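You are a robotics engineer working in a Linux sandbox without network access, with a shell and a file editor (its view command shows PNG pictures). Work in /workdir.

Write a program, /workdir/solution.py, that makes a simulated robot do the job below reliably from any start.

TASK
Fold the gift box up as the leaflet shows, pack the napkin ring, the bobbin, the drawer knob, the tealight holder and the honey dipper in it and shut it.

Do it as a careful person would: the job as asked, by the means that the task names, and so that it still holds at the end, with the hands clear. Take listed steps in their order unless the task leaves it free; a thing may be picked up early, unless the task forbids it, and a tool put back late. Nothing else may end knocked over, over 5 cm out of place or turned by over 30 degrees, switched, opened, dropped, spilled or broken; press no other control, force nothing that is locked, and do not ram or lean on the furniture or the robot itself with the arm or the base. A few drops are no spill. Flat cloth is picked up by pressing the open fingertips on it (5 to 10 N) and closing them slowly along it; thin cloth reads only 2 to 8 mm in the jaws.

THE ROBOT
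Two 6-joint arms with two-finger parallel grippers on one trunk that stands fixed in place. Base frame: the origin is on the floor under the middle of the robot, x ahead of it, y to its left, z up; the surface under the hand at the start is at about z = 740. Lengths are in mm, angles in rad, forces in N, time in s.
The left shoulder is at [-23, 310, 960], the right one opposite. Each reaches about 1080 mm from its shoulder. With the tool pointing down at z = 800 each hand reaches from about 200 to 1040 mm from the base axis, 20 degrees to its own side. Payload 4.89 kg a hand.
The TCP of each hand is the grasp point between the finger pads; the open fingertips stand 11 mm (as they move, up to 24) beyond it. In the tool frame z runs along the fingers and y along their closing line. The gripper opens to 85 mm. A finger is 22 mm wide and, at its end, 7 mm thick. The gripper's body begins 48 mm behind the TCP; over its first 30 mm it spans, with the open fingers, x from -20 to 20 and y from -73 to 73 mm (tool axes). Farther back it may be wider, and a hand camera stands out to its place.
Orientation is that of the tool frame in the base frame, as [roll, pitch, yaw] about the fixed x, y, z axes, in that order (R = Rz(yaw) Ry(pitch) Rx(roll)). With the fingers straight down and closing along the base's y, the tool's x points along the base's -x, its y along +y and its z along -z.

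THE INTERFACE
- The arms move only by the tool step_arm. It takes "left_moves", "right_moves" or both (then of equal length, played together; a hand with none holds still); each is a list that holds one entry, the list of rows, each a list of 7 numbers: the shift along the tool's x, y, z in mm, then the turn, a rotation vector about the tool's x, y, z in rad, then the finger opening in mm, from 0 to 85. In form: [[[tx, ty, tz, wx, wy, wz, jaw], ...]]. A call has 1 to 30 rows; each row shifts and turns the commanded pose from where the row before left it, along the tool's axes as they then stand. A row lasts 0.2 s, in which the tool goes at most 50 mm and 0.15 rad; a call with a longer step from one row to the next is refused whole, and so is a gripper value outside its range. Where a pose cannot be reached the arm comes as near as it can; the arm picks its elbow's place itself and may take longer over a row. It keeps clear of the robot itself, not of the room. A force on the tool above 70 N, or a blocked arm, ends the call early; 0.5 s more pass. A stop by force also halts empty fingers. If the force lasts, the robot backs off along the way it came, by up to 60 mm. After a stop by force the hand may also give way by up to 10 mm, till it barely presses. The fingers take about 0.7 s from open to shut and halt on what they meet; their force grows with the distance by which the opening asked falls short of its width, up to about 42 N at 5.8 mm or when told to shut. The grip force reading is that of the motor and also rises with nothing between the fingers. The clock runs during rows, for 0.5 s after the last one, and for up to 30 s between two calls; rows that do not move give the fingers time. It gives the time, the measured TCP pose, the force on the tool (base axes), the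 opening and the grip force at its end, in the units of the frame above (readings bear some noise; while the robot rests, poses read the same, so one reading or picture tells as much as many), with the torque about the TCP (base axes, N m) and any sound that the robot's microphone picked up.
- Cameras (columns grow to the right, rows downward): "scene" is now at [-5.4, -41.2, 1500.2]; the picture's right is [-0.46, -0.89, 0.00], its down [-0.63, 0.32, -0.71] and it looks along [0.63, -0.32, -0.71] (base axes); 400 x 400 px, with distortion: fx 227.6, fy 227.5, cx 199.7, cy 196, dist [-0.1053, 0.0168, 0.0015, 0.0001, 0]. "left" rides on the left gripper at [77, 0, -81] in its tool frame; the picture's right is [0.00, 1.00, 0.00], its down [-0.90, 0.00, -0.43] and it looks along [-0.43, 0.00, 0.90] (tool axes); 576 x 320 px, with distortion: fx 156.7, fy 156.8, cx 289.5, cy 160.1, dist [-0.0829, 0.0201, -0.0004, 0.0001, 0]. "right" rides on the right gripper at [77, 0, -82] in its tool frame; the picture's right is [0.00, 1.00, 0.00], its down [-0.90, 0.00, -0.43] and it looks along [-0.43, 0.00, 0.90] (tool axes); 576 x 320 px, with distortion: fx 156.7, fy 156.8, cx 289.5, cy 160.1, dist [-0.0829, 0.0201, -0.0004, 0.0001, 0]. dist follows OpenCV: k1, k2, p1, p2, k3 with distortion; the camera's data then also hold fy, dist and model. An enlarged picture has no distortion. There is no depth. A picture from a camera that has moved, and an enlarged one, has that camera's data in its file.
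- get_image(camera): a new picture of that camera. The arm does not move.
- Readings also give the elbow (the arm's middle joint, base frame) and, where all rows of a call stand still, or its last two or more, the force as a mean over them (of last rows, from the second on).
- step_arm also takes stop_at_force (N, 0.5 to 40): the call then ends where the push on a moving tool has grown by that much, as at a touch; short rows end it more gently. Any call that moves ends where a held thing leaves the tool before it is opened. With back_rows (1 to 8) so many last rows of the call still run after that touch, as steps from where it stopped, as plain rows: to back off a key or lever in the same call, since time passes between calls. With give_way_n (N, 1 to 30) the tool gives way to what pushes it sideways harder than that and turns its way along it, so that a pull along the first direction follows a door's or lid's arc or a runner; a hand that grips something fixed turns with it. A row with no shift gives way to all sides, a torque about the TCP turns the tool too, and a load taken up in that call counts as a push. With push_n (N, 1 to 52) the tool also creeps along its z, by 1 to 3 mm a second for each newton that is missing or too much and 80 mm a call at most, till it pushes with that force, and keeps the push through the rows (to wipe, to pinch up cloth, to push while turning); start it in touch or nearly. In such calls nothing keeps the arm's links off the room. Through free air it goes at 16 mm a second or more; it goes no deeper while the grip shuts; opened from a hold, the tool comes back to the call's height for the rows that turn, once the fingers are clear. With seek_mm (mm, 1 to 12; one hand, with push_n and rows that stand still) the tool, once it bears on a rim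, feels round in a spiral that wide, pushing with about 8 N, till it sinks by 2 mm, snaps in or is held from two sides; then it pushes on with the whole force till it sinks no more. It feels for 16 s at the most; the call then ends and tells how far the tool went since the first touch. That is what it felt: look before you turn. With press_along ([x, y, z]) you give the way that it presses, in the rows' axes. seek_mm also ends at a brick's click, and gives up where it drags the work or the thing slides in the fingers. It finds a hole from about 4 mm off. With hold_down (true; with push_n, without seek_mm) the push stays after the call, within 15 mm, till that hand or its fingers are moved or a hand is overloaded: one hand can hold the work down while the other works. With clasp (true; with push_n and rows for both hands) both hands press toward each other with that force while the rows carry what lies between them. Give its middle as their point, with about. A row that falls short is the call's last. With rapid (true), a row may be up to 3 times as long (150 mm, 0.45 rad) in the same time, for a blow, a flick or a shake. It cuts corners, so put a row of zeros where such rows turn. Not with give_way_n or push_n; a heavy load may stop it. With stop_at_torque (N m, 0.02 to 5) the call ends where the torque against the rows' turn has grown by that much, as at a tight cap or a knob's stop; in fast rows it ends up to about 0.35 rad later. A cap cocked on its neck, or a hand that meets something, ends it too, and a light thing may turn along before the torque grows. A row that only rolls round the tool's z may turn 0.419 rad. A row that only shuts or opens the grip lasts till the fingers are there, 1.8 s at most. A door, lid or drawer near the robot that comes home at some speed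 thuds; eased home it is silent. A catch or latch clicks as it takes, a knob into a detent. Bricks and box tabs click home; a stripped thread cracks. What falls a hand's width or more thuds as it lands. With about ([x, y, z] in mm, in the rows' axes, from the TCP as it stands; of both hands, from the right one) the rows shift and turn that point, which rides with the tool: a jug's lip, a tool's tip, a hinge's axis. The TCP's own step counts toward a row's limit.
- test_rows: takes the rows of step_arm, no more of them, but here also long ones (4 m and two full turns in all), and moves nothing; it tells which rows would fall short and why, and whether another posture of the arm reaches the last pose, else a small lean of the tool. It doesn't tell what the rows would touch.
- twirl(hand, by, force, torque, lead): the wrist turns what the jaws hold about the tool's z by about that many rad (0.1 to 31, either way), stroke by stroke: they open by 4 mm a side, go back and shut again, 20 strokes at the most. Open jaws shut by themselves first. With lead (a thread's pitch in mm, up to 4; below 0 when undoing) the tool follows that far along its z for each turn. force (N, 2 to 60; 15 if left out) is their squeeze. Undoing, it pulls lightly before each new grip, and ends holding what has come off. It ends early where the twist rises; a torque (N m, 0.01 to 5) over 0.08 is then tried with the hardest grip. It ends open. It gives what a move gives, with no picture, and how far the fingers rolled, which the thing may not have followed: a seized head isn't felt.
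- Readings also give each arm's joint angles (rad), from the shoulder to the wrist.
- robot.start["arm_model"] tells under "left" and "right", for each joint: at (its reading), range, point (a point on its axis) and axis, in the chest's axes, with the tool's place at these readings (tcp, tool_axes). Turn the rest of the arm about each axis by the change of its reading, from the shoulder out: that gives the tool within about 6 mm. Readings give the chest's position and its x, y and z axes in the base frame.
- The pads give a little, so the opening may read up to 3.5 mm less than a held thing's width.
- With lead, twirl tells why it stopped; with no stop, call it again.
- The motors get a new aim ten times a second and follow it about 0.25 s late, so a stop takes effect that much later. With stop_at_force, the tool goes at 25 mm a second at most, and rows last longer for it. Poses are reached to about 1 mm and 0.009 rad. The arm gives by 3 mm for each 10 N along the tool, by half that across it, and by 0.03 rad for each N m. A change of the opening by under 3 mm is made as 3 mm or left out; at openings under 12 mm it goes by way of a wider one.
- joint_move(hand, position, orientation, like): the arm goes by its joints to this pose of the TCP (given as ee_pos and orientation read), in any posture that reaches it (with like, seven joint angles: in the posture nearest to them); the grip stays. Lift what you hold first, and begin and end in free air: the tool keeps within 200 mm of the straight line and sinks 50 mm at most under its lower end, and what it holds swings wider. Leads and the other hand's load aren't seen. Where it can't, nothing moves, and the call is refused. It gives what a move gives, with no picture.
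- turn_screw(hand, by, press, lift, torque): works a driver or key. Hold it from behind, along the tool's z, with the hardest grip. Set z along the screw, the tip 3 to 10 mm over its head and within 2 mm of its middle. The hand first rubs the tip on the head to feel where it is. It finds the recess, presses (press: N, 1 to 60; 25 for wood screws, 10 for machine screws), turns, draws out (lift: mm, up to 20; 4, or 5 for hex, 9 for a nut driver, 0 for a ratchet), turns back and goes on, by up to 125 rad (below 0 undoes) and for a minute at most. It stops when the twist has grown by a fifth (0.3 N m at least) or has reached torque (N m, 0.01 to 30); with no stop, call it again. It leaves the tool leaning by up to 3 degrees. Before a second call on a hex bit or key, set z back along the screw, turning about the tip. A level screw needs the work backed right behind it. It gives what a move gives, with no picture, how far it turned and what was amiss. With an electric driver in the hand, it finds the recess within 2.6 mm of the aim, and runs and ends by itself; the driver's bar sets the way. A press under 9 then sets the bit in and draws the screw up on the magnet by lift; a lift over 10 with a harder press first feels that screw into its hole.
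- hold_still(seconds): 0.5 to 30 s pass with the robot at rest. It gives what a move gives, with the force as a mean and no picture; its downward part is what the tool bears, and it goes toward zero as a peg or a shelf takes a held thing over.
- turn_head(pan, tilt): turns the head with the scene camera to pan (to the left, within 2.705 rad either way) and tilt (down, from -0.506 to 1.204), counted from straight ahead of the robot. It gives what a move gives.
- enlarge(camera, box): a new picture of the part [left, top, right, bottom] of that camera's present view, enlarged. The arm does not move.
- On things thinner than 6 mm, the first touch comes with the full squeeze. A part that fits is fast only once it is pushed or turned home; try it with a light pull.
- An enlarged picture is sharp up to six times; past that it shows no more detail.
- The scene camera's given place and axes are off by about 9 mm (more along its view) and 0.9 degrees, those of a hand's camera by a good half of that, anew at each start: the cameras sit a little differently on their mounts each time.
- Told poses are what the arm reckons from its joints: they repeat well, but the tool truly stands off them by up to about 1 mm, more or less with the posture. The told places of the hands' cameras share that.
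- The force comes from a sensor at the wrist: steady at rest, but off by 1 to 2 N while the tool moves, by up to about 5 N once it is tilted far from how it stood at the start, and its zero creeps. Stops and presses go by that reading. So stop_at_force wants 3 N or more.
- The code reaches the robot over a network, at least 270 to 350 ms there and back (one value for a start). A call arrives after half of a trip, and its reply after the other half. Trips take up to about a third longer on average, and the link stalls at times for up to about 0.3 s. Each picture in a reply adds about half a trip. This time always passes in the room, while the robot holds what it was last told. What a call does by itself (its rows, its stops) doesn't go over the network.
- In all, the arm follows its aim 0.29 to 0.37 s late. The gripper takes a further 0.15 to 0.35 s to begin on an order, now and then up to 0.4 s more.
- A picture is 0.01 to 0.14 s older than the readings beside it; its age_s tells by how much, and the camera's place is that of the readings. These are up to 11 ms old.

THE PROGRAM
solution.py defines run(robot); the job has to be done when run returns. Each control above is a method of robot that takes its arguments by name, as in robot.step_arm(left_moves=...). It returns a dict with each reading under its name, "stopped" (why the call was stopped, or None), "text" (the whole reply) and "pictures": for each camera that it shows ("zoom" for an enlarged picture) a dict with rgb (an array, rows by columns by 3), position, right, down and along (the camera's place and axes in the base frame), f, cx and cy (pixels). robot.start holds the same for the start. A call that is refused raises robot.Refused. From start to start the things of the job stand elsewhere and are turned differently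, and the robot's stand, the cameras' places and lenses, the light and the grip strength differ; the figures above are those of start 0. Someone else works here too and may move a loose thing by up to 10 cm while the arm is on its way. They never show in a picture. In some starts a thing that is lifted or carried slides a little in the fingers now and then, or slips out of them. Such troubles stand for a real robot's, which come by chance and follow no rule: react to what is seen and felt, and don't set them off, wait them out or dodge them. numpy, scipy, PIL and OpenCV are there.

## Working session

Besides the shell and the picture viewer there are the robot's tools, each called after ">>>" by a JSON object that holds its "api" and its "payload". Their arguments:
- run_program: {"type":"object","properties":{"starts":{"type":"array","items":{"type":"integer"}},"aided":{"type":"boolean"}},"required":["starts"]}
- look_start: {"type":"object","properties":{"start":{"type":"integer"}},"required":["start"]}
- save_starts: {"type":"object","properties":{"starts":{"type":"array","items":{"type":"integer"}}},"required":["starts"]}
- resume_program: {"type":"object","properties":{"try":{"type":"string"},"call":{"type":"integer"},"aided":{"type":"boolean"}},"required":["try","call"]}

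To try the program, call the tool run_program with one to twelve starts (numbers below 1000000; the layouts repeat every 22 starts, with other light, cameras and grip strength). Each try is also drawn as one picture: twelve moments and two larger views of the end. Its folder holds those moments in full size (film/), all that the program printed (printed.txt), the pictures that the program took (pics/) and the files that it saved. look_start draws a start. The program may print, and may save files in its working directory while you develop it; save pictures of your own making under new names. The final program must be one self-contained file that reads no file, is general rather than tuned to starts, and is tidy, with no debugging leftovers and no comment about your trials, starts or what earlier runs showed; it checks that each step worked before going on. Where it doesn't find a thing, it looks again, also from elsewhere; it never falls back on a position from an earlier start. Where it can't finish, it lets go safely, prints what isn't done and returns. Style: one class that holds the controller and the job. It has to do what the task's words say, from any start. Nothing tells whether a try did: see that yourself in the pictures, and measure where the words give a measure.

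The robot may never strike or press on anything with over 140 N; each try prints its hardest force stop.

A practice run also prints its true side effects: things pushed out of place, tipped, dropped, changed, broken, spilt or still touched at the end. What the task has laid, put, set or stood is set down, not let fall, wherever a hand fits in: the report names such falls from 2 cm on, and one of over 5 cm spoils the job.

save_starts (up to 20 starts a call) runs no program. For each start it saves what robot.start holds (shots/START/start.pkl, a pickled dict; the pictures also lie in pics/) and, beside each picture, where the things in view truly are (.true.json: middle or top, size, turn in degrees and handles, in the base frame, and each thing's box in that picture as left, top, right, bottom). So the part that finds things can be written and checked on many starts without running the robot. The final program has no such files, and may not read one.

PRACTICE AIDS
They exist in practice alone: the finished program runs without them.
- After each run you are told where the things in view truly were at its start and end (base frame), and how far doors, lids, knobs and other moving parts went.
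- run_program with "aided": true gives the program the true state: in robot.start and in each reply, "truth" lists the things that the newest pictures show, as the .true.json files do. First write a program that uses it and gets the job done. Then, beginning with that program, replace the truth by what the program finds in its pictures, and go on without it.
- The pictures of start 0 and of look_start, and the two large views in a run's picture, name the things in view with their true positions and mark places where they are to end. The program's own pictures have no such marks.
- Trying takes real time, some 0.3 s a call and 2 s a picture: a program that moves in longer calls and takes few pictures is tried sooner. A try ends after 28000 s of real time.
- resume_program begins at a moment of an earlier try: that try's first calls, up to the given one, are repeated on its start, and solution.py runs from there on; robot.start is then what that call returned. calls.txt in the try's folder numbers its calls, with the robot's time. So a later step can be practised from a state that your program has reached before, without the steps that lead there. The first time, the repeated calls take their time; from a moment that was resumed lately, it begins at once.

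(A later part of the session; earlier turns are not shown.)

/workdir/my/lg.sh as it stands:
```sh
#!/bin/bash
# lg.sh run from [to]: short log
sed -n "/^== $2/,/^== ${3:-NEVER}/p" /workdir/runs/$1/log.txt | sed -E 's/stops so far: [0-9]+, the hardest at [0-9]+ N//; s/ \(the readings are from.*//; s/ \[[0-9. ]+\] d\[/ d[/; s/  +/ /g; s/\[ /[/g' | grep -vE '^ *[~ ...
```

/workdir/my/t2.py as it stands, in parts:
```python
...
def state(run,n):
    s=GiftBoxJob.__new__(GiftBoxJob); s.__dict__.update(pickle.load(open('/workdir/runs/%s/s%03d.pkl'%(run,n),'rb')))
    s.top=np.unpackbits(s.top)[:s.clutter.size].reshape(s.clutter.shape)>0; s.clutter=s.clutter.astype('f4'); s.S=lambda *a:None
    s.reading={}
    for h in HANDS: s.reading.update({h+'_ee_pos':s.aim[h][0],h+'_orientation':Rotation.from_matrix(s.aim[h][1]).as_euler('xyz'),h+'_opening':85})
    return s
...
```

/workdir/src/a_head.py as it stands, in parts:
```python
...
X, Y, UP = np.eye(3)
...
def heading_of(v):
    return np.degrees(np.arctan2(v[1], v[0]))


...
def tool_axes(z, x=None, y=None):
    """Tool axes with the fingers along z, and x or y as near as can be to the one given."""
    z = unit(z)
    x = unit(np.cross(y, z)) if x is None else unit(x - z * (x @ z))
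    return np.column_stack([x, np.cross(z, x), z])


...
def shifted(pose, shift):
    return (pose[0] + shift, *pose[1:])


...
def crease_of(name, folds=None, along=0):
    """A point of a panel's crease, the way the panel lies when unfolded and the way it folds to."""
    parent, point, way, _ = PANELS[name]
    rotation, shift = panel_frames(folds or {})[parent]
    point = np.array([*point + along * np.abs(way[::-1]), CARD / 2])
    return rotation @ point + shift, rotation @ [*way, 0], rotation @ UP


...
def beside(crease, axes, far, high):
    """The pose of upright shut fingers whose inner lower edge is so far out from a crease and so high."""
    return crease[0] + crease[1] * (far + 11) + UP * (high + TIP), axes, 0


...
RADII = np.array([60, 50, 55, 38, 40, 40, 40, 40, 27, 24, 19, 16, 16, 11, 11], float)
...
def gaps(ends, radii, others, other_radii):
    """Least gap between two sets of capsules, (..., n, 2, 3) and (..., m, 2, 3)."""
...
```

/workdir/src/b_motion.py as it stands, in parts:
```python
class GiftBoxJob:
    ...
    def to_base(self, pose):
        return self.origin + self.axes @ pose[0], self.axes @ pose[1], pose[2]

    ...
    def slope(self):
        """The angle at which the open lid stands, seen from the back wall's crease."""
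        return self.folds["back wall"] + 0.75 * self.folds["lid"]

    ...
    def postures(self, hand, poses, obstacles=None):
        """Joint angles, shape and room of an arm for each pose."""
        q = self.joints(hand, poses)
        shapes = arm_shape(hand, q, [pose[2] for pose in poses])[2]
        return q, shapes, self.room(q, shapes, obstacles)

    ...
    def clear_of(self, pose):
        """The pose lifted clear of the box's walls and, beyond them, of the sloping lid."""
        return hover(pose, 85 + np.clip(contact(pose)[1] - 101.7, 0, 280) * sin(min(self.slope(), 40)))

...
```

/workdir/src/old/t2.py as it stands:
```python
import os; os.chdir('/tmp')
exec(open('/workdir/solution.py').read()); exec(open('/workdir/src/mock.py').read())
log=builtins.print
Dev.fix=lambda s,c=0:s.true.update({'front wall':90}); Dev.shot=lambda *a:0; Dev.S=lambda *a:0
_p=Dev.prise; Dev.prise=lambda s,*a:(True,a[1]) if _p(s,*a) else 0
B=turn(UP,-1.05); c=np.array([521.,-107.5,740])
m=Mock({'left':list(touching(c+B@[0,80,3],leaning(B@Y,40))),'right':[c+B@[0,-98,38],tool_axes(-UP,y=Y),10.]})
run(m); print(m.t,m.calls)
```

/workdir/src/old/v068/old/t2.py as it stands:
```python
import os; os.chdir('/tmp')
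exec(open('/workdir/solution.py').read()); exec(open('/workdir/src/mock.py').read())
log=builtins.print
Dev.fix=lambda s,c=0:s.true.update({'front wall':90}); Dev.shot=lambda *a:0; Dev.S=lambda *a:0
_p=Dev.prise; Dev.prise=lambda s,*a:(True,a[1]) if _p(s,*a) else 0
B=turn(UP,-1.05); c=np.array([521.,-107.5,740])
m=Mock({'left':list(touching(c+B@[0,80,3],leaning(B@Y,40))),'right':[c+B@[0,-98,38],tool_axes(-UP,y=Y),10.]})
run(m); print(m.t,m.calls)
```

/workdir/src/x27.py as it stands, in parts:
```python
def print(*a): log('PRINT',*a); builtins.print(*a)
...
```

```bash
cd /workdir; W=190 X='^ ! .*changed' my/lg.sh 078_start0 "back wall" "honey" | grep -E '^(==|held|back |PRINT| fit| WRONG|base)' | head -40;  W=190 my/lg.sh 078_start0 "shut" | head -50
```

```text
== back wall #145 t=393 cpu=22
 fit [148, 149] ok [(246, 249), (212, 214)] d[0.5 -0.6] 0.1 | LBE 88(82) IW 90(85) WT 90(94)
held #151 408.9 L [-152.9 259.9 60.1] F [2 -4 -1] j81 hold27 d[0.6 0. ] -0.0 tab [7.4 0.2]
 fit [159] ok [(460, 469)] d[0.8 0.6] -0.1 lid -0(-1)+-2.0 BW 33(33)+-1.7 |
 fit [159] ok [(459, 468)] d[0.8 0.6] -0.1 lid -0(-1)+-2.0 BW 33(33)+-1.7 |
== right lid wing #159 t=430 cpu=25
 fit [161, 162] ok [(167, 171), (216, 226)] d[-0.3 -0.8] -0.1 |
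held #164 445.3 L [148.6 285.3 206.2] F [1 0 0] j0 hold44 d[0.9 13.8] 0.0 tilt28 lid=0 BW=27 tab [7.4 0.6]
back #177 475.2 L [117. 285.6 114.3] F [1 0 0] j0 hold50 d[4.2 16. ] 1.3 tilt28 RW=97
 fit [182] ok [(482, 490)] d[-0.7 -1.1] -0.0 RW 98(97)+-1.2 lid -1(-1)+-2.1 BW 28(28)+-1.7 | LBE 88(83)
 fit [182] ok [(482, 490)] d[-0.7 -1.1] -0.0 RW 98(97)+-1.2 lid -1(-1)+-2.1 BW 28(28)+-1.7 | LBE 88(83)
== lid flap #182 t=485 cpu=28
 fit [184, 185] ok [(100, 104), (101, 166)] d[1.1 0.7] -0.0 | LBE 88(83)
held #187 500.5 L [-0. 400.2 235.8] F [1 0 0] j0 hold40 d[-0.7 11.8] -0.0 tilt27 
back #195 520.3 L [0.4 371.2 113.2] F [1 0 0] j0 hold47 d[-0.5 10.9] -0.1 tilt27 flap=67
 fit [199] ok [(485, 492)] d[-0.4 -1.2] -0.1 lid -1(-1)+-2.1 BW 27(28)+-1.7 flap 67(67)+-1.0 | LBE 88(83)
 fit [199] ok [(484, 492)] d[-0.4 -1.2] -0.1 lid -1(-1)+-2.1 BW 27(28)+-1.7 flap 67(67)+-1.0 | LBE 88(83)
== left lid wing #199 t=528 cpu=32
 fit [201, 202] ok [(363, 366), (117, 167)] d[-0. 0.4] -0.1 | LBE 88(83)
held #204 544.3 L [-172.8 251. 178.4] F [3 -2 -1] j0 hold39 d[-0.3 11.7] -0.0 tilt27 
back #208 558.1 L [-131.7 250.5 116.7] F [3 -1 -2] j0 hold47 d[-0. 11.7] 0.0 tilt27 LW=97
 fit [213] ok [(428, 434)] d[-1. -1.5] -0.1 LW 98(97)+-0.7 lid 0(-1)+-2.9 BW 26(27)+-2.4 | LBE 88(83)
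 fit [213] ok [(429, 435)] d[-1. -1.5] -0.1 LW 98(97)+-0.7 lid 0(-1)+-2.9 BW 25(27)+-2.4 | LBE 88(83)
== back wall #213 t=569 cpu=35
 fit [215, 216] ok [(255, 258), (135, 140)] d[-1.2 0.8] 0.0 | LBE 88(83)
held #218 582.5 L [-82.9 278.6 168.4] F [1 -1 0] j30 hold25 d[-0.7 -1.2] -0.0 
 fit [226] ok [(379, 383)] d[0.2 0.3] -0.1 lid 0(-1)+-3.0 BW 31(32)+-2.5 | LBE 88(84)
 fit [226] ok [(382, 385)] d[0.2 0.3] -0.1 lid 1(-1)+-3.0 BW 31(32)+-2.5 | LBE 88(84)
== honey dipper #226 t=603 cpu=38
== shut #281 t=732 cpu=46
 fit [283] ok [(128, 137)] d[1.5 -0.2] 0.0 | LBE 88(84)
 fit [285] ok [(401, 405)] d[0.4 0.2] -0.1 lid 0(-1)+-3.1 BW 31(32)+-2.6 | LBE 88(84)
shut ('left', (90, 0), 0, 22.287347239287072) #285 737.0 d[0.4 0.2] -0.1 
 fit [287, 288] ok [(220, 222), (218, 221)] d[-0.7 1.8] 0.0 | LBE 88(84)
over #293 755.5 L [1.5 77.6 66.6] F [0 -2 3] j80 R [0.7 -158.3 127.9] F [0 -1 0] j0 d[0.4 -4.1] 0.2 LBE=90 lid=67 BW=90 RBE=90
tucked #294 758.8 L [1.6 78.3 66. ] F [0 0 1] j80 R [0.4 -98.5 101.6] F [0 -4 2] j0 d[0.2 3.8] 0.3 lid=73 BW=88 flap=109
in #295 761.2 L [2.4 75.1 55.1] F [1 2 6] j81 R [0.1 -102.7 78.7] F [0 -4 1] j0 d[-0.1 2.5] 0.2 lid=78 BW=90 flap=114
left #296 764.1 L [2.1 74.4 54.7] F [1 -2 4] j81 R [-0.4 -74.9 131.2] F [0 -1 0] j0 d[-0.3 0.4] 0.2 flap=92
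home #297 766.5 L [2.1 75. 55.1] F [1 -2 2] j80 R [-0.2 -74.1 111.9] F [0 -1 3] j0 d[-0.2 0.2] 0.2 lid=80 BW=89
over #299 770.6 L [2.2 78.5 68.6] F [0 -2 1] j80 R [-0.1 -158.4 127.3] F [0 0 1] j0 d[-0.1 -0. ] 0.2 lid=70 flap=67
tucked #300 773.9 L [2.1 78.8 68.3] F [0 0 0] j80 R [0. -96.2 100. ] F [1 -3 1] j0 d[-0.5 1.8] 0.0 lid=74 BW=85 flap=110
in #301 776.3 L [3.5 75.7 57.4] F [0 1 7] j81 R [-0.1 -100.1 77.1] F [0 -2 1] j0 d[-0.4 1.3] -0.1 lid=79 BW=88 flap=113
 ! 778.2 stopped in row 6 (left hand): the held thing left the tool; the commanded pose is now the measured one
left #303 780.2 L [2.7 74.9 55.2] F [1 -2 2] j80 R [-0.2 -73.8 131.2] F [0 -1 0] j0 d[-0.6 0.8] 0.0 BW=90 flap=67
home #304 783.5 L [2.7 75.2 54.9] F [1 -2 1] j80 R [0.3 -74.3 78.3] F [1 1 11] j0 d[-0.6 0.8] 0.1 lid=90 flap=0
up #305 785.7 L [2.4 75.3 115. ] F [0 -3 1] j80 R [-0.2 -74.4 135.7] F [-1 -1 0] j0 d[-0.5 -0. ] -0.1 lid=76 BW=86 flap=26
 fit [307] ok [(265, 341)] d[-0.6 30.3] -1.6 lid 88(51)+-1.5 | flap 86(26) RBE 82(89)
 fit [307] ok [(220, 368)] d[1. 25.2] -1.8 lid 3(51)+-2.7 | flap 86(26) RBE 82(89)
 WRONG {'lid': (3, 50.9)}
NOT YET #307 788.4 L [-116.5 -0.3 191.7] F [3 -2 -1] j85 d[1. 25.2] -1.8 LBE=86 lid=51
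== shut #307 t=788 cpu=47
 fit [310] ok [(97, 128)] d[1. 27.9] 1.5 | lid 3(51) flap 86(26) RBE 82(86)
 fit [313] ok [(169, 221)] d[0.3 0.2] 0.2 | lid 3(51) BW 88(50) flap 86(26) RBE 82(86)
shut ('left', (90, 0), 0, 18.279516740498167) #313 801.0 d[0.3 0.2] 0.2 BW=50 RBE=86
 fit [316, 317] ok [(208, 316), (147, 161)] d[-0.8 -6.1] -0.0 | lid 3(51) BW 88(50) flap 86(28) RBE 82(86)
over #322 822.1 L [-0.6 77.4 65.4] F [1 -2 2] j80 R [-0.4 -158.9 127.9] F [0 -1 1] j0 d[-1. -70.1] -0.4 LBE=89 lid=60 BW=64 flap=28 RBE=89
tucked #323 825.4 L [-0.6 77.4 65.5] F [1 -2 2] j80 R [-0.6 -98. 101.5] F [-1 -1 1] j0 d[-1. -70.] -0.4 flap=39
in #324 827.8 L [-0.6 74.9 53.5] F [1 -1 6] j81 R [-0.2 -102.4 80.6] F [-1 -1 8] j0 d[-0.9 -70.4] -0.5 LBE=92 RBE=92
left #325 830.7 L [-0.4 75. 53.3] F [1 0 5] j81 R [-0.6 -75.1 131.3] F [0 -2 0] j0 d[-0.6 -71.4] -0.6 LBE=90 RBE=90
home #326 834.1 L [-0.6 75.1 53.4] F [1 0 2] j81 R [0.2 -76.3 88.1] F [-1 -2 6] j0 d[-0.6 -71.2] -0.5 flap=68
over #328 838.5 L [-0.2 77.9 66.8] F [1 -3 1] j80 R [-0.1 -156.6 126.7] F [0 0 1] j0 d[-0.9 -84.1] -0.4 lid=55 BW=56 flap=37
tucked #329 841.8 L [-0.2 78. 66.4] F [1 -2 1] j80 R [-0.4 -92.7 99.3] F [0 -2 0] j0 d[-0.8 -84.3] -0.3 LS=92
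in #330 844.2 L [-0.5 75.1 53.7] F [0 -2 4] j80 R [-0.5 -97.7 76.3] F [0 -1 1] j0 d[-0.7 -86. ] -0.5 lid=61 BW=58
left #331 847.1 L [-0.5 75. 53.2] F [0 -2 2] j80 R [-0.3 -72.5 129.2] F [0 -1 1] j0 d[-0.6 -86.3] -0.4 
home #332 850.2 L [-0.6 74.8 53. ] F [0 -3 2] j80 R [1.2 -73.9 94. ] F [0 -1 5] j0 d[-0.6 -86.2] -0.4 lid=64 flap=50
over #334 854.6 L [-0.6 78.5 67. ] F [0 -2 1] j80 R [-1.2 -156.5 126. ] F [-1 0 1] j0 d[-0.7 -86.7] -0.5 lid=54 BW=54 flap=39 RBE=88
tucked #335 857.9 L [-0.6 78.4 67. ] F [1 -3 1] j80 R [-2. -90.2 98.5] F [0 -1 0] j0 d[-0.7 -86.7] -0.5 
in #336 860.3 L [-0.2 75.2 53.1] F [0 -2 2] j80 R [-1.9 -95.5 75.9] F [0 -1 1] j0 d[-0.7 -86.6] -0.5 lid=59 BW=59
left #337 863.2 L [-0.2 75.2 53.1] F [1 -2 2] j80 R [-1.4 -73.4 129. ] F [0 -1 0] j0 d[-0.8 -86.5] -0.5 
home #338 866.3 L [-0.2 75.1 53. ] F [1 -3 2] j80 R [-0.6 -74.3 93.7] F [2 -2 6] j0 d[-0.7 -86.6] -0.5 lid=65 BW=56 flap=56 RBE=90
PRINT Trying again: the flap does not go in behind the front wall.
 fit [343] FAILED [(7, 181)] d[-0.7 -86.9] -0.5 lid 60(53)+-6.9 | BW 84(53) flap 86(39) RBE 82(88)
 fit [343] FAILED [(1, 148)] d[-0.7 -86.9] -0.5 lid 24(53)+-7.8 | BW 84(53) flap 86(39) RBE 82(88)
 fit [343] FAILED [(50, 152)] d[-43.9 -26.5] -28.5 lid 60(53)+-3.1 | BW 84(53) flap 86(39) RBE 82(88)
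 fit [343] ok [(152, 164)] d[-2.1 -15.8] -0.7 lid 26(53)+-1.6 | BW 84(53) flap 86(39) RBE 82(88)
 WRONG {'lid': (26, 53.2)}
moves [('drag', array([-21.5, 82.7, 0. ]))] #343 875.6 L [46.9 219.9 217.5] F [1 -1 1] j85 d[-2.1 -15.8] -0.7 lid=53 BW=53 flap=39 RBE=88
PRINT Trying again: no hand can take the honey dipper to its place.
 fit [346] ok [(141, 166)] d[-0.8 -24.9] 0.1 lid 21(53)+-1.7 | BW 84(53) flap 86(39) RBE 82(88)
```

```bash
cd /workdir; for s in 1 4 8 10 12; do W=170 my/lg.sh 078_start$s "shut" | grep -E '^(over|tucked|in |left|home|up )'| sed -E 's/ #[0-9]+ [0-9.]+//'; done; grep -h '^home' runs/07[2-5]*/log.txt | sed -E 's/ +/ /g; s/.* R \[/R [/' | cut -c1-110
```

```text
over L [-0.2 79.2 64.7] F [0 0 2] j81 R [-5.5 -162.3 125.8] F [-2 2 -3] j0 d[-2.7 -5.4] -0.1 BW=90 RBE=90 lid=69
tucked L [-0.3 80. 64.1] F [0 4 0] j81 R [-7.6 -99.1 99.2] F [-2 -2 -1] j0 d[-4.1 4.5] -1.0 BW=86 lid=77 flap=105
in L [0.1 77.1 53.5] F [0 6 8] j82 R [-11. -103.5 75.1] F [-1 -2 0] j0 d[-6. 2.7] -2.0 lid=84 flap=108
left L [-0.1 75.8 52.6] F [0 0 2] j80 R [-8.6 -74.1 130.1] F [-2 1 -2] j0 d[-6.1 -0.3] -2.0 flap=90
home L [-0.1 75.8 52.2] F [0 0 2] j79 R [-9.1 -74.7 74.4] F [-3 2 -2] j0 d[-6.3 -0.3] -2.0 BW=88 lid=93 flap=86
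up L [-0.7 76.1 112.5] F [0 0 0] j79 R [-9.8 -74.5 134.6] F [-3 2 -3] j0 d[-6.4 -1.7] -2.0 
over L [0. 78.1 64.8] F [1 0 1] j80 R [-0.2 -158.3 127.2] F [1 0 0] j0 d[-1.1 -5.2] -0.2 LBE=90 BW=90 lid=68 RBE=90
tucked L [-0. 79.4 63.8] F [0 3 -1] j81 R [-0.1 -98.4 100.8] F [0 -4 1] j0 d[-1.3 4.4] 0.1 BW=87 lid=76 flap=108
in L [0.4 76. 53.2] F [1 5 6] j82 R [-0.4 -103.3 77.5] F [1 -3 2] j0 d[-1.3 3.4] 0.1 lid=81
left L [0. 74.7 52.4] F [0 0 1] j80 R [-0.4 -73.7 130.7] F [1 0 1] j0 d[-1.8 -0.1] -0.2 lid=84 flap=91
home L [0. 74.6 52. ] F [0 1 0] j80 R [0.1 -74.3 75.2] F [1 0 2] j0 d[-1.8 -0.1] -0.2 lid=93 flap=86
up L [0. 74.6 111.9] F [1 0 -1] j80 R [-0.3 -74.2 135. ] F [1 0 0] j0 d[-1.6 -1.3] -0.0 
over L [0.5 78.1 64.6] F [1 0 0] j80 R [-0.6 -157. 127.5] F [-2 0 -1] j0 d[1.8 -3.5] 0.1 LBE=90 BW=90 lid=68 RBE=90
tucked L [0.1 79.3 63.6] F [1 4 -2] j81 R [-0.4 -96.9 101.5] F [-2 -3 1] j0 d[1.9 4.5] 0.1 BW=87 lid=74 flap=109
in L [0.7 76.7 53. ] F [1 6 5] j82 R [-0.9 -100.9 77.4] F [-2 -2 -1] j0 d[1.7 3.2] -0.0 lid=82 flap=111
left L [0.6 75.5 52.3] F [1 0 0] j80 R [0.3 -74.5 131.2] F [-1 0 0] j0 d[1.6 0.1] 0.0 lid=84 flap=90
home L [0.6 75.4 52.1] F [1 0 -1] j80 R [0.3 -73.8 75.9] F [-2 1 1] j0 d[1.6 0.2] -0.0 lid=93 flap=87
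up L [-0.2 76. 112.4] F [1 0 -1] j80 R [-0.2 -74.4 135.8] F [-2 1 -1] j0 d[1.6 -0.7] -0.1 
over L [-0.9 78.3 64.7] F [-1 -2 3] j80 R [-0.3 -159.4 129.1] F [-1 -2 0] j0 d[-1.3 -5.3] 0.4 BW=90 LBE=90 RBE=90 lid=69
tucked L [-1. 79.1 64.3] F [-2 3 1] j81 R [-4.2 -98.7 101.8] F [0 -6 1] j0 d[-4.2 4.3] -0.7 BW=87 lid=76 flap=108
in L [-0.2 76.7 54.1] F [-3 4 10] j81 R [-6.3 -102.9 77.9] F [0 -5 0] j0 d[-4.9 2.4] -1.5 lid=84
left L [0.2 75.3 51.7] F [-2 -2 1] j79 R [-2.4 -74.1 131.2] F [-1 -2 0] j0 d[-4.9 -0.7] -1.4 lid=86 flap=90
home L [0.2 75.3 51.5] F [-2 -2 1] j79 R [-2.6 -74.4 75.7] F [-1 -2 1] j0 d[-4.8 -0.7] -1.4 lid=93 flap=86
up L [0.3 75. 111.6] F [-1 -3 0] j79 R [-2.6 -74.3 134.8] F [-1 -2 0] j0 d[-4.8 -1.8] -1.3 
over L [-0.3 78.7 64. ] F [0 2 2] j80 R [0.1 -158.7 126.2] F [0 0 -1] j0 d[-0.2 -4.9] -0.0 BW=90 lid=68 LBE=90 RBE=90
tucked L [-0.3 79.9 63.2] F [1 6 0] j81 R [0.3 -98.9 99.7] F [0 -4 1] j0 d[0.2 4.7] -0.0 BW=87 lid=76 flap=106
in L [0. 76.3 52.2] F [0 8 9] j82 R [0.1 -102.9 76.1] F [1 -4 0] j0 d[0.1 2.5] -0.1 lid=84 flap=108
left L [-0.2 75.1 50.4] F [0 2 4] j81 R [-0.3 -74.7 129.8] F [0 -1 0] j0 d[-0.1 0.2] -0.1 lid=86 flap=90
home L [-0.3 75. 49.7] F [0 2 2] j80 R [-0.1 -74.3 75.1] F [0 0 0] j0 d[0. 0.2] -0.1 lid=93 flap=87
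up L [-0.3 75. 109.7] F [1 2 1] j80 R [0. -74.4 135.9] F [0 0 -1] j0 d[0. -1.3] -0.1 
R [ -0.3 -75.1 75.5] F [ 1 -2 0] j0 d[-0.3 -1.7] -0.2 lid=93 flap=87
R [ -2.2 -76.2 82.6] F [-1 -1 12] j0 d[-5.2 -2.7] -2.5 lid=96
R [ -0.1 -74.4 75.1] F [-2 0 0] j0 d[-0.5 0.2] -0.1 lid=94 flap=86
R [ -2.1 -74.3 76.1] F [-2 2 -1] j0 d[-6.8 -1.9] -1.5 BW=88 lid=93 flap=86
```

```bash
cd /workdir; W=170 my/lg.sh 078_start8 "right lid wing" "left lid wing" | grep -vE '^ fit' | head -34; echo;  W=170 my/lg.sh 078_start4 "lid flap" "left lid wing" | head -48
```

```text
== right lid wing #178 t=479 cpu=23
plan left 1 spot [-50. 185.] az 280 tilt 35 room 24 cpu 1.2
held #183 494.2 L [150.8 249.4 181.3] F [0 0 0] j0 hold35 d[1.2 13. ] -0.2 tilt26 BW=26 tab [7.5 1. ]
floor -3.6 #185 498.3 L [150.6 249.5 22.9] F [0 0 1] j0 hold46 d[1.9 13.4] -0.1 tilt26 tab [7.5 1. ]
push #187 501.5 L [142.6 251.1 24.8] F [31 2 1] j0 hold47 d[2.3 13.6] 0.1 tilt26 RW=2 tab [7.5 1. ]
t45 #188 503.7 L [132.6 251.2 50.7] F [23 5 13] j0 hold46 d[2.5 13.9] 0.3 tilt26 RW=43
rest #189 505.3 L [147.8 250. 25.9] F [0 0 1] j0 hold47 d[2.5 13.9] 0.3 tilt26 RW=18 tab [7.5 1. ]
top #190 511.1 L [66.9 249.7 30.7] F [7 0 10] j0 hold46 d[2.5 13.9] 0.3 tilt26 RW=172
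back #192 516.7 L [120. 250.3 114.1] F [0 0 0] j0 hold46 d[2.5 13.8] 0.2 tilt26 RW=97
== lid flap #196 t=526 cpu=25
plan left 1 spot [-20. 185.] az 260 tilt 35 room 24 cpu 1.0
held #201 541.5 L [-0.2 401. 237.2] F [0 0 0] j0 hold31 d[1.4 13. ] -0.1 tilt26 
floor -0.8 #203 547.1 L [-0.6 400.9 29.7] F [0 0 1] j0 hold46 d[1.6 13.1] -0.1 tilt26 
push #205 550.5 L [-0.7 376.4 35.4] F [0 0 0] j0 hold46 d[1.6 13.1] -0.1 tilt26 
t45 #206 552.6 L [-0.5 365.6 63.5] F [0 0 0] j0 hold46 d[1.6 13.1] -0.1 tilt26 
rest #207 554.3 L [-0.6 382.2 37.7] F [0 -1 0] j0 hold46 d[1.6 13.1] -0.1 tilt26 
push #209 557.8 L [-0.5 360.7 35.9] F [-1 0 0] j0 hold46 d[1.6 13.1] -0.1 tilt26 
t45 #210 560.0 L [-1.1 349.6 63. ] F [0 0 0] j0 hold46 d[1.6 13.1] -0.1 tilt26 
rest #211 561.7 L [-1.4 366.3 37.5] F [0 0 1] j0 hold46 d[1.6 13.1] -0.1 tilt26 
push #213 565.1 L [-0.7 345.6 35.7] F [0 1 0] j0 hold46 d[1.6 13.1] -0.1 tilt26 
t45 #214 567.2 L [-0.6 333.8 62.8] F [0 0 0] j0 hold46 d[1.6 13. ] -0.1 tilt26 
rest #215 569.1 L [-1.4 350.9 37.4] F [-1 0 1] j0 hold46 d[1.6 13. ] -0.1 tilt26 
push #217 572.5 L [-0.5 330.4 35.8] F [0 0 0] j0 hold46 d[1.6 13. ] -0.1 tilt26 
t45 #218 574.7 L [-0.7 319.5 63.7] F [0 0 0] j0 hold46 d[1.6 13. ] -0.1 tilt26 
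rest #219 576.4 L [-0.7 336.3 37.8] F [0 0 0] j0 hold46 d[1.6 13. ] -0.1 tilt26 
PRINT Trying again: a panel could not be lifted off the table.
== lid flap #224 t=589 cpu=27
plan left 1 spot [-20. 185.] az 200 tilt 35 room 24 cpu 1.2
held #229 604.8 L [-0.9 400.6 237.8] F [0 0 0] j0 hold31 d[1.4 13.1] -0.2 tilt26 
floor -0.8 #231 610.3 L [-0.6 401.2 29.7] F [0 0 0] j0 hold47 d[1.4 13.1] -0.2 tilt26 
push #233 613.8 L [-0.2 377.3 36. ] F [0 0 0] j0 hold47 d[1.7 13. ] -0.1 tilt26 
t45 #234 616.0 L [-0.6 365.8 63.8] F [0 0 0] j0 hold46 d[1.7 13. ] -0.1 tilt26 
rest #235 617.7 L [-0.7 383.4 38.2] F [0 0 1] j0 hold47 d[1.7 13. ] -0.1 tilt26 
push #237 621.1 L [-0.6 361.9 36.6] F [0 0 0] j0 hold47 d[1.8 12.9] -0.1 tilt26 

== lid flap #191 t=510 cpu=29
plan left 1 spot [-20. 185.] az 300 tilt 35 room 24 cpu 2.7
 fit [193, 194] FAILED [(107, 108), (79, 194)] d[0.6 0.3] -0.1 | LBE 91(84) WT 90(95) IW 90(84)
PRINT Trying again: the box is not where it was.
 fit [196] ok [(522, 528)] d[0.7 0.7] -0.1 BW 30(30)+-1.7 flap 0(0)+-4.3 lid -0(-1)+-2.2 | LBE 91(84) WT 90(95) IW 90(84)
 fit [196] ok [(516, 529)] d[0.8 0.8] -0.1 BW 30(30)+-1.8 flap 12(0)+-4.8 lid -1(-1)+-2.2 | LBE 91(84) WT 90(95) IW 90(84)
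 WRONG {'lid flap': (12, 0.0)}
== lid flap #196 t=522 cpu=32
plan left 3 spot [20. 185.] az 260 tilt 25 room 24 cpu 3.1
held #199 537.2 L [-36.4 400.6 246.8] F [0 0 1] j0 hold41 d[0.7 14.8] -0.1 tilt28 
top #200 544.3 L [-35. 333.3 48.5] F [1 0 0] j0 hold48 d[0.7 14.8] -0.1 tilt28 
back #201 546.8 L [-35.5 371.1 115.3] F [0 0 0] j0 hold48 d[0.7 14.8] -0.1 tilt28 
 fit [205] ok [(434, 486)] d[0.4 0.4] -0.2 BW 30(30)+-1.8 flap 67(0)+-6.2 lid -0(-1)+-2.2 | LBE 91(84) WT 90(95) IW 90(84)
 fit [205] ok [(514, 530)] d[0.4 0.4] -0.1 BW 30(30)+-1.8 flap 13(0)+-4.8 lid -1(-1)+-2.2 | LBE 91(84) WT 90(95) IW 90(84)
 WRONG {'lid flap': (13, 0.1)}
NOT YET #205 555.6 d[0.4 0.4] -0.1 BW=30
== lid flap #205 t=556 cpu=36
plan left 2 spot [-20. 185.] az 300 tilt 25 room 24 cpu 2.8
 fit [207, 208] ok [(59, 63), (187, 220)] d[-1.8 -0.9] -0.3 | LBE 91(84) flap 13(0) WT 90(95) IW 90(84)
held #210 571.2 L [-35.5 401. 246.4] F [0 0 1] j0 hold41 d[0.4 14.2] -0.1 tilt28 BW=28
top #211 578.3 L [-35.7 333.5 46.9] F [0 0 1] j0 hold47 d[0.5 14.3] -0.0 tilt28 
back #212 581.6 L [-35.7 371.9 113.5] F [0 0 0] j0 hold47 d[0.7 14.3] 0.0 tilt28 
 fit [216] ok [(439, 489)] d[-1.1 -0.1] -0.1 BW 30(30)+-1.7 flap 70(1)+-5.9 lid -1(-1)+-2.1 | LBE 91(84) WT 90(95) IW 90(84)
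 fit [216] ok [(520, 529)] d[-1.2 -0.2] -0.0 BW 30(30)+-1.7 flap 2(1)+-4.1 lid -1(-1)+-2.1 | LBE 91(84) WT 90(95) IW 90(84)
NOT YET #216 590.0 d[-1.2 -0.2] -0.0 BW=30
== lid flap #216 t=590 cpu=39
plan left 0 spot [-20. 185.] az 340 tilt 35 room 24 cpu 2.6
 fit [218, 219] ok [(67, 76), (188, 189)] d[-1.3 0.2] -0.2 | LBE 91(84) WT 90(95) IW 90(84)
held #221 604.5 L [-1. 399.7 246.5] F [0 0 1] j0 hold42 d[-1.3 13.6] -0.0 tilt28 BW=28
floor -2.3 #223 609.2 L [-0.4 399.2 24.2] F [0 1 2] j0 hold50 d[-1.3 13.6] -0.0 tilt28 
push #225 612.4 L [-0.7 393.2 24.4] F [-1 28 7] j0 hold49 d[-1.3 13.6] -0.0 tilt28 
t45 #226 614.6 L [-0.6 383.7 50.4] F [-2 22 14] j0 hold49 d[-1.2 13.4] -0.0 tilt28 flap=42
rest #227 617.4 L [0.1 399.7 25.5] F [0 0 1] j0 hold49 d[-1.2 13.4] -0.0 tilt28 flap=22
top #228 622.3 L [-0. 336.9 47.4] F [-1 5 2] j0 hold49 d[-1.2 13.4] -0.0 tilt28 flap=131
back #229 624.6 L [0.4 373.3 113. ] F [0 0 0] j0 hold49 d[-1.2 13.6] -0.0 tilt28 flap=67
 fit [233] ok [(470, 482)] d[-1.5 0.2] -0.1 BW 30(30)+-1.7 flap 68(67)+-0.9 lid -1(-1)+-2.1 | LBE 91(84) WT 90(95) IW 90(84)
 fit [233] ok [(469, 482)] d[-1.5 0.2] -0.1 BW 30(30)+-1.7 flap 68(67)+-0.9 lid -1(-1)+-2.1 | LBE 91(84) WT 90(95) IW 90(84)
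== left lid wing #233 t=632 cpu=42
```

```bash
cd /workdir; grep -n -A8 '^held     #201' runs/078_start8/log.txt | cut -c1-260; ls runs/078_start8 | grep -v pkl; sed -n 200,207p runs/078_start8/calls.txt | cut -c1-300; W=170 my/lg.sh 078_start8 "lid flap  #289" "left lid wing" | grep -vE '^ fit' | tail -14; cd my; cat > t19.py <<'EOF'
exec(open('/workdir/my/t2.py').read().split("if __name__")[0])
np.set_printoptions(precision=2)
s=state('078_start8',196); print(s.origin,s.edge,heading_of(s.axes[:,0]))
for way in (1,-1):
    c=crease_of('lid flap'); axes=tool_axes(-UP,x=way*c[1]); P=[beside(c,axes,d,0) for d in (47,20,-20)]
    q,sh,room=s.postures('left',P); print(q,room,s.to_base(P[0])[0])
    print([[round(float(gaps(sh[:1,a:a+1],RADII[a:a+1],sh[:1,b:b+1],RADII[b:b+1])[0])) for a in range(4,15)] for b in (0,1,2,3)])
EOF
python3 t19.py
```

```text
122:held     #201 541.5 L [ -0.2 401.  237.2] F [0 0 0] j0 hold31 d[ 1.4 13. ] -0.1 tilt26 
123-floor -0.8 #203 547.1 L [ -0.6 400.9  29.7] F [0 0 1] j0 hold46 d[ 1.6 13.1] -0.1 tilt26 
124-push     #205 550.5 L [ -0.7 376.4  35.4] F [0 0 0] j0 hold46 d[ 1.6 13.1] -0.1 tilt26 
125-t45      #206 552.6 L [ -0.5 365.6  63.5] F [0 0 0] j0 hold46 d[ 1.6 13.1] -0.1 tilt26 
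126-rest     #207 554.3 L [ -0.6 382.2  37.7] F [ 0 -1  0] j0 hold46 d[ 1.6 13.1] -0.1 tilt26 
127-push     #209 557.8 L [ -0.5 360.7  35.9] F [-1  0  0] j0 hold46 d[ 1.6 13.1] -0.1 tilt26 
128-t45      #210 560.0 L [ -1.1 349.6  63. ] F [0 0 0] j0 hold46 d[ 1.6 13.1] -0.1 tilt26 
129-rest     #211 561.7 L [ -1.4 366.3  37.5] F [0 0 1] j0 hold46 d[ 1.6 13.1] -0.1 tilt26 
130-push     #213 565.1 L [ -0.7 345.6  35.7] F [0 1 0] j0 hold46 d[ 1.6 13.1] -0.1 tilt26 
calls.txt
film
film.png
log.txt
pics
printed.txt
solution.py
200 539.7 s step_arm
201 541.5 s step_arm
202 543.9 s step_arm
203 547.1 s step_arm
204 549.0 s step_arm
205 550.5 s step_arm
206 552.6 s step_arm
207 554.3 s step_arm
rest #312 781.2 L [-0.8 339.9 39. ] F [0 0 0] j0 hold47 d[2.3 13.1] 0.0 tilt26 
PRINT Trying again: a panel could not be lifted off the table.
moves [('drag', array([-2.5, -2.5, 0. ]))] #317 793.2 d[1.6 1.6] -0.1 BW=28
moves [] #326 813.6 d[2. 1.3] -0.1 
== lid flap #326 t=814 cpu=33
plan left 5 spot [-50. 225.] az 240 tilt 25 room 24 cpu 1.2
held #331 829.8 L [35.2 401.1 236.1] F [1 -1 0] j0 hold29 d[1.8 12.8] -0.0 tilt26 BW=26
floor -3.2 #333 834.9 L [35.2 401.4 23.3] F [0 0 1] j0 hold46 d[1.8 12.8] -0.0 tilt26 
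push #335 838.0 L [36.6 391.7 23.4] F [5 28 3] j0 hold46 d[0. 10.8] -0.7 tilt26 
t45 #336 840.1 L [35.5 377.2 46.8] F [1 9 4] j0 hold47 d[-0.3 10.4] -0.8 tilt26 flap=53
rest #337 842.0 L [34. 397.7 26.3] F [0 -1 0] j0 hold47 d[-0.3 10.3] -0.9 tilt26 flap=24
top #338 846.7 L [34.4 334.5 47.8] F [-2 2 3] j0 hold47 d[-0.3 10.3] -0.9 tilt26 flap=130
back #339 849.0 L [34.4 371.1 113.9] F [0 0 0] j0 hold47 d[-0.3 10.4] -0.9 tilt26 flap=66
== left lid wing #343 t=859 cpu=35
[592.69 276.2  740.3 ] (array([0.71, 0.71, 0.  ]), np.float64(518.0)) 47.01590503927671
[[-1.01  0.07  2.79  2.86  1.57 -1.76]
 [-0.9   0.09  2.77  2.85  1.57 -1.65]
 [-0.74  0.12  2.72  2.84  1.57 -1.49]] [27.32 38.16 58.44] [299.63 549.33 765.6 ]
[[45, 36, 137, 143, 173, 152, 151, 156, 228, 221, 230], [44, 34, 142, 153, 188, 163, 161, 166, 238, 231, 240], [297, 294, 318, 425, 473, 468, 502, 509, 542, 570, 574], [-78, 49, 84, 112, 124, 165, 162, 168, 215, 226, 231]]
[[-1.01  0.07  2.79  2.86  1.57  1.38]
 [-0.9   0.09  2.77  2.85  1.57  1.49]
 [-0.74  0.12  2.72  2.84  1.57  1.65]] [27.32 38.16 58.44] [299.63 549.33 765.6 ]
[[45, 36, 137, 143, 158, 165, 151, 228, 156, 230, 221], [44, 34, 142, 153, 171, 178, 161, 238, 166, 240, 231], [297, 294, 318, 425, 467, 473, 502, 542, 509, 574, 570], [-78, 49, 84, 112, 171, 126, 162, 215, 168, 231, 226]]
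```

```bash
cd /workdir; sed -n 112,123p runs/078_start8/log.txt | cut -c1-220; sed -n 196,202p runs/078_start8/calls.txt; cd my; cat > t19.py <<'EOF'
exec(open('/workdir/my/t2.py').read().split("if __name__")[0])
np.set_printoptions(precision=2)
for n in (196,224,261,326):
    s=state('078_start8',n)
    c=crease_of('lid flap'); axes=tool_axes(-UP,x=c[1]); p=s.clear_of(beside(c,axes,47.3,0)); print(n,s.slope(),p[0])
    P=[shifted(p,-z*UP) for z in (0,10,40,100,200)]
    q,sh,room=s.postures('left',P); print(q[:,:4].tolist()[0],room)
    print([[round(float(gaps(sh[k:k+1,a:a+1],RADII[a:a+1],sh[k:k+1,b:b+1],RADII[b:b+1])[0])) for a,b in ((4,0),(5,0),(4,1),(5,1),(3,0))] for k in range(5)], q[:,2])
EOF
python3 t19.py
```

```text
push     #187 501.5 L [142.6 251.1  24.8] F [31  2  1] j0 hold47 d[ 2.3 13.6] 0.1 tilt26 RW=2 tab [7.5 1. ]
t45      #188 503.7 L [132.6 251.2  50.7] F [23  5 13] j0 hold46 d[ 2.5 13.9] 0.3 tilt26 RW=43
rest     #189 505.3 L [147.8 250.   25.9] F [0 0 1] j0 hold47 d[ 2.5 13.9] 0.3 tilt26 RW=18 tab [7.5 1. ]
top      #190 511.1 L [ 66.9 249.7  30.7] F [ 7  0 10] j0 hold46 d[ 2.5 13.9] 0.3 tilt26 RW=172
back     #192 516.7 L [120.  250.3 114.1] F [0 0 0] j0 hold46 d[ 2.5 13.8] 0.2 tilt26 RW=97
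   fit [196] ok [(525, 529)] [1.6 1.6 0.2] d[1.4 1.7] -0.1 RW 98(97)+-1.2 BW 27(28)+-1.8 lid -1(-1)+-2.2 | LBE 93(86)
   fit [196] ok [(512, 518)] [1.6 1.6 0.2] d[1.4 1.7] -0.1 RW 98(97)+-1.2 BW 27(28)+-1.8 lid -0(-1)+-2.2 | LBE 93(86)
== lid flap  #196 t=526 cpu=25
plan left 1 spot [-20. 185.] az 260 tilt 35 room 24 cpu 1.0
   fit [198, 199] ok [(112, 115), (137, 246)] [1.1 1.1 0.2] d[0.4 1.8] -0.0 | LBE 93(86)
held     #201 541.5 L [ -0.2 401.  237.2] F [0 0 0] j0 hold31 d[ 1.4 13. ] -0.1 tilt26 
floor -0.8 #203 547.1 L [ -0.6 400.9  29.7] F [0 0 1] j0 hold46 d[ 1.6 13.1] -0.1 tilt26 
196 526.5 s enlarge
197 532.7 s step_arm
198 533.1 s enlarge
199 533.5 s enlarge
200 539.7 s step_arm
201 541.5 s step_arm
202 543.9 s step_arm
196 27.007536628026195 [  0.   400.9  235.95]
[-1.0106346702578035, -0.6137493567635398, 2.4140782159130283, 1.8003288591494886] [83.64 83.64 83.64 83.64 31.13]
[[192, 188, 171, 163, 186], [184, 179, 164, 156, 179], [158, 152, 143, 135, 157], [109, 103, 102, 93, 112], [49, 40, 47, 37, 54]] [2.41 2.44 2.5  2.63 2.78]
224 27.315406225421402 [  0.   400.9  237.29]
[-1.0080448279281802, -0.6120004955437062, 2.409943193682836, 1.7979426981391302] [83.64 83.64 83.64 83.64 32.44]
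[[194, 189, 172, 164, 188], [185, 180, 165, 157, 180], [159, 154, 144, 136, 158], [111, 104, 103, 94, 114], [50, 41, 48, 38, 55]] [2.41 2.43 2.5  2.63 2.78]
261 26.96628036927665 [  0.   400.9  235.77]
[-1.0065941692124971, -0.6173184626555102, 2.4158238081942685, 1.7985053455387583] [83.64 83.64 83.64 83.64 30.05]
[[192, 187, 170, 162, 186], [183, 178, 163, 155, 178], [157, 152, 143, 134, 156], [108, 102, 101, 92, 112], [48, 39, 46, 36, 53]] [2.42 2.44 2.51 2.63 2.79]
326 26.96782360728578 [  0.   400.9  235.78]
[-1.0068703466151323, -0.6190737558579129, 2.416429324865388, 1.7973555690074752] [83.64 83.64 83.64 83.64 29.58]
[[191, 187, 170, 162, 186], [183, 178, 163, 155, 178], [157, 152, 142, 134, 156], [108, 102, 101, 92, 111], [47, 38, 46, 36, 53]] [2.42 2.44 2.51 2.63 2.79]
```

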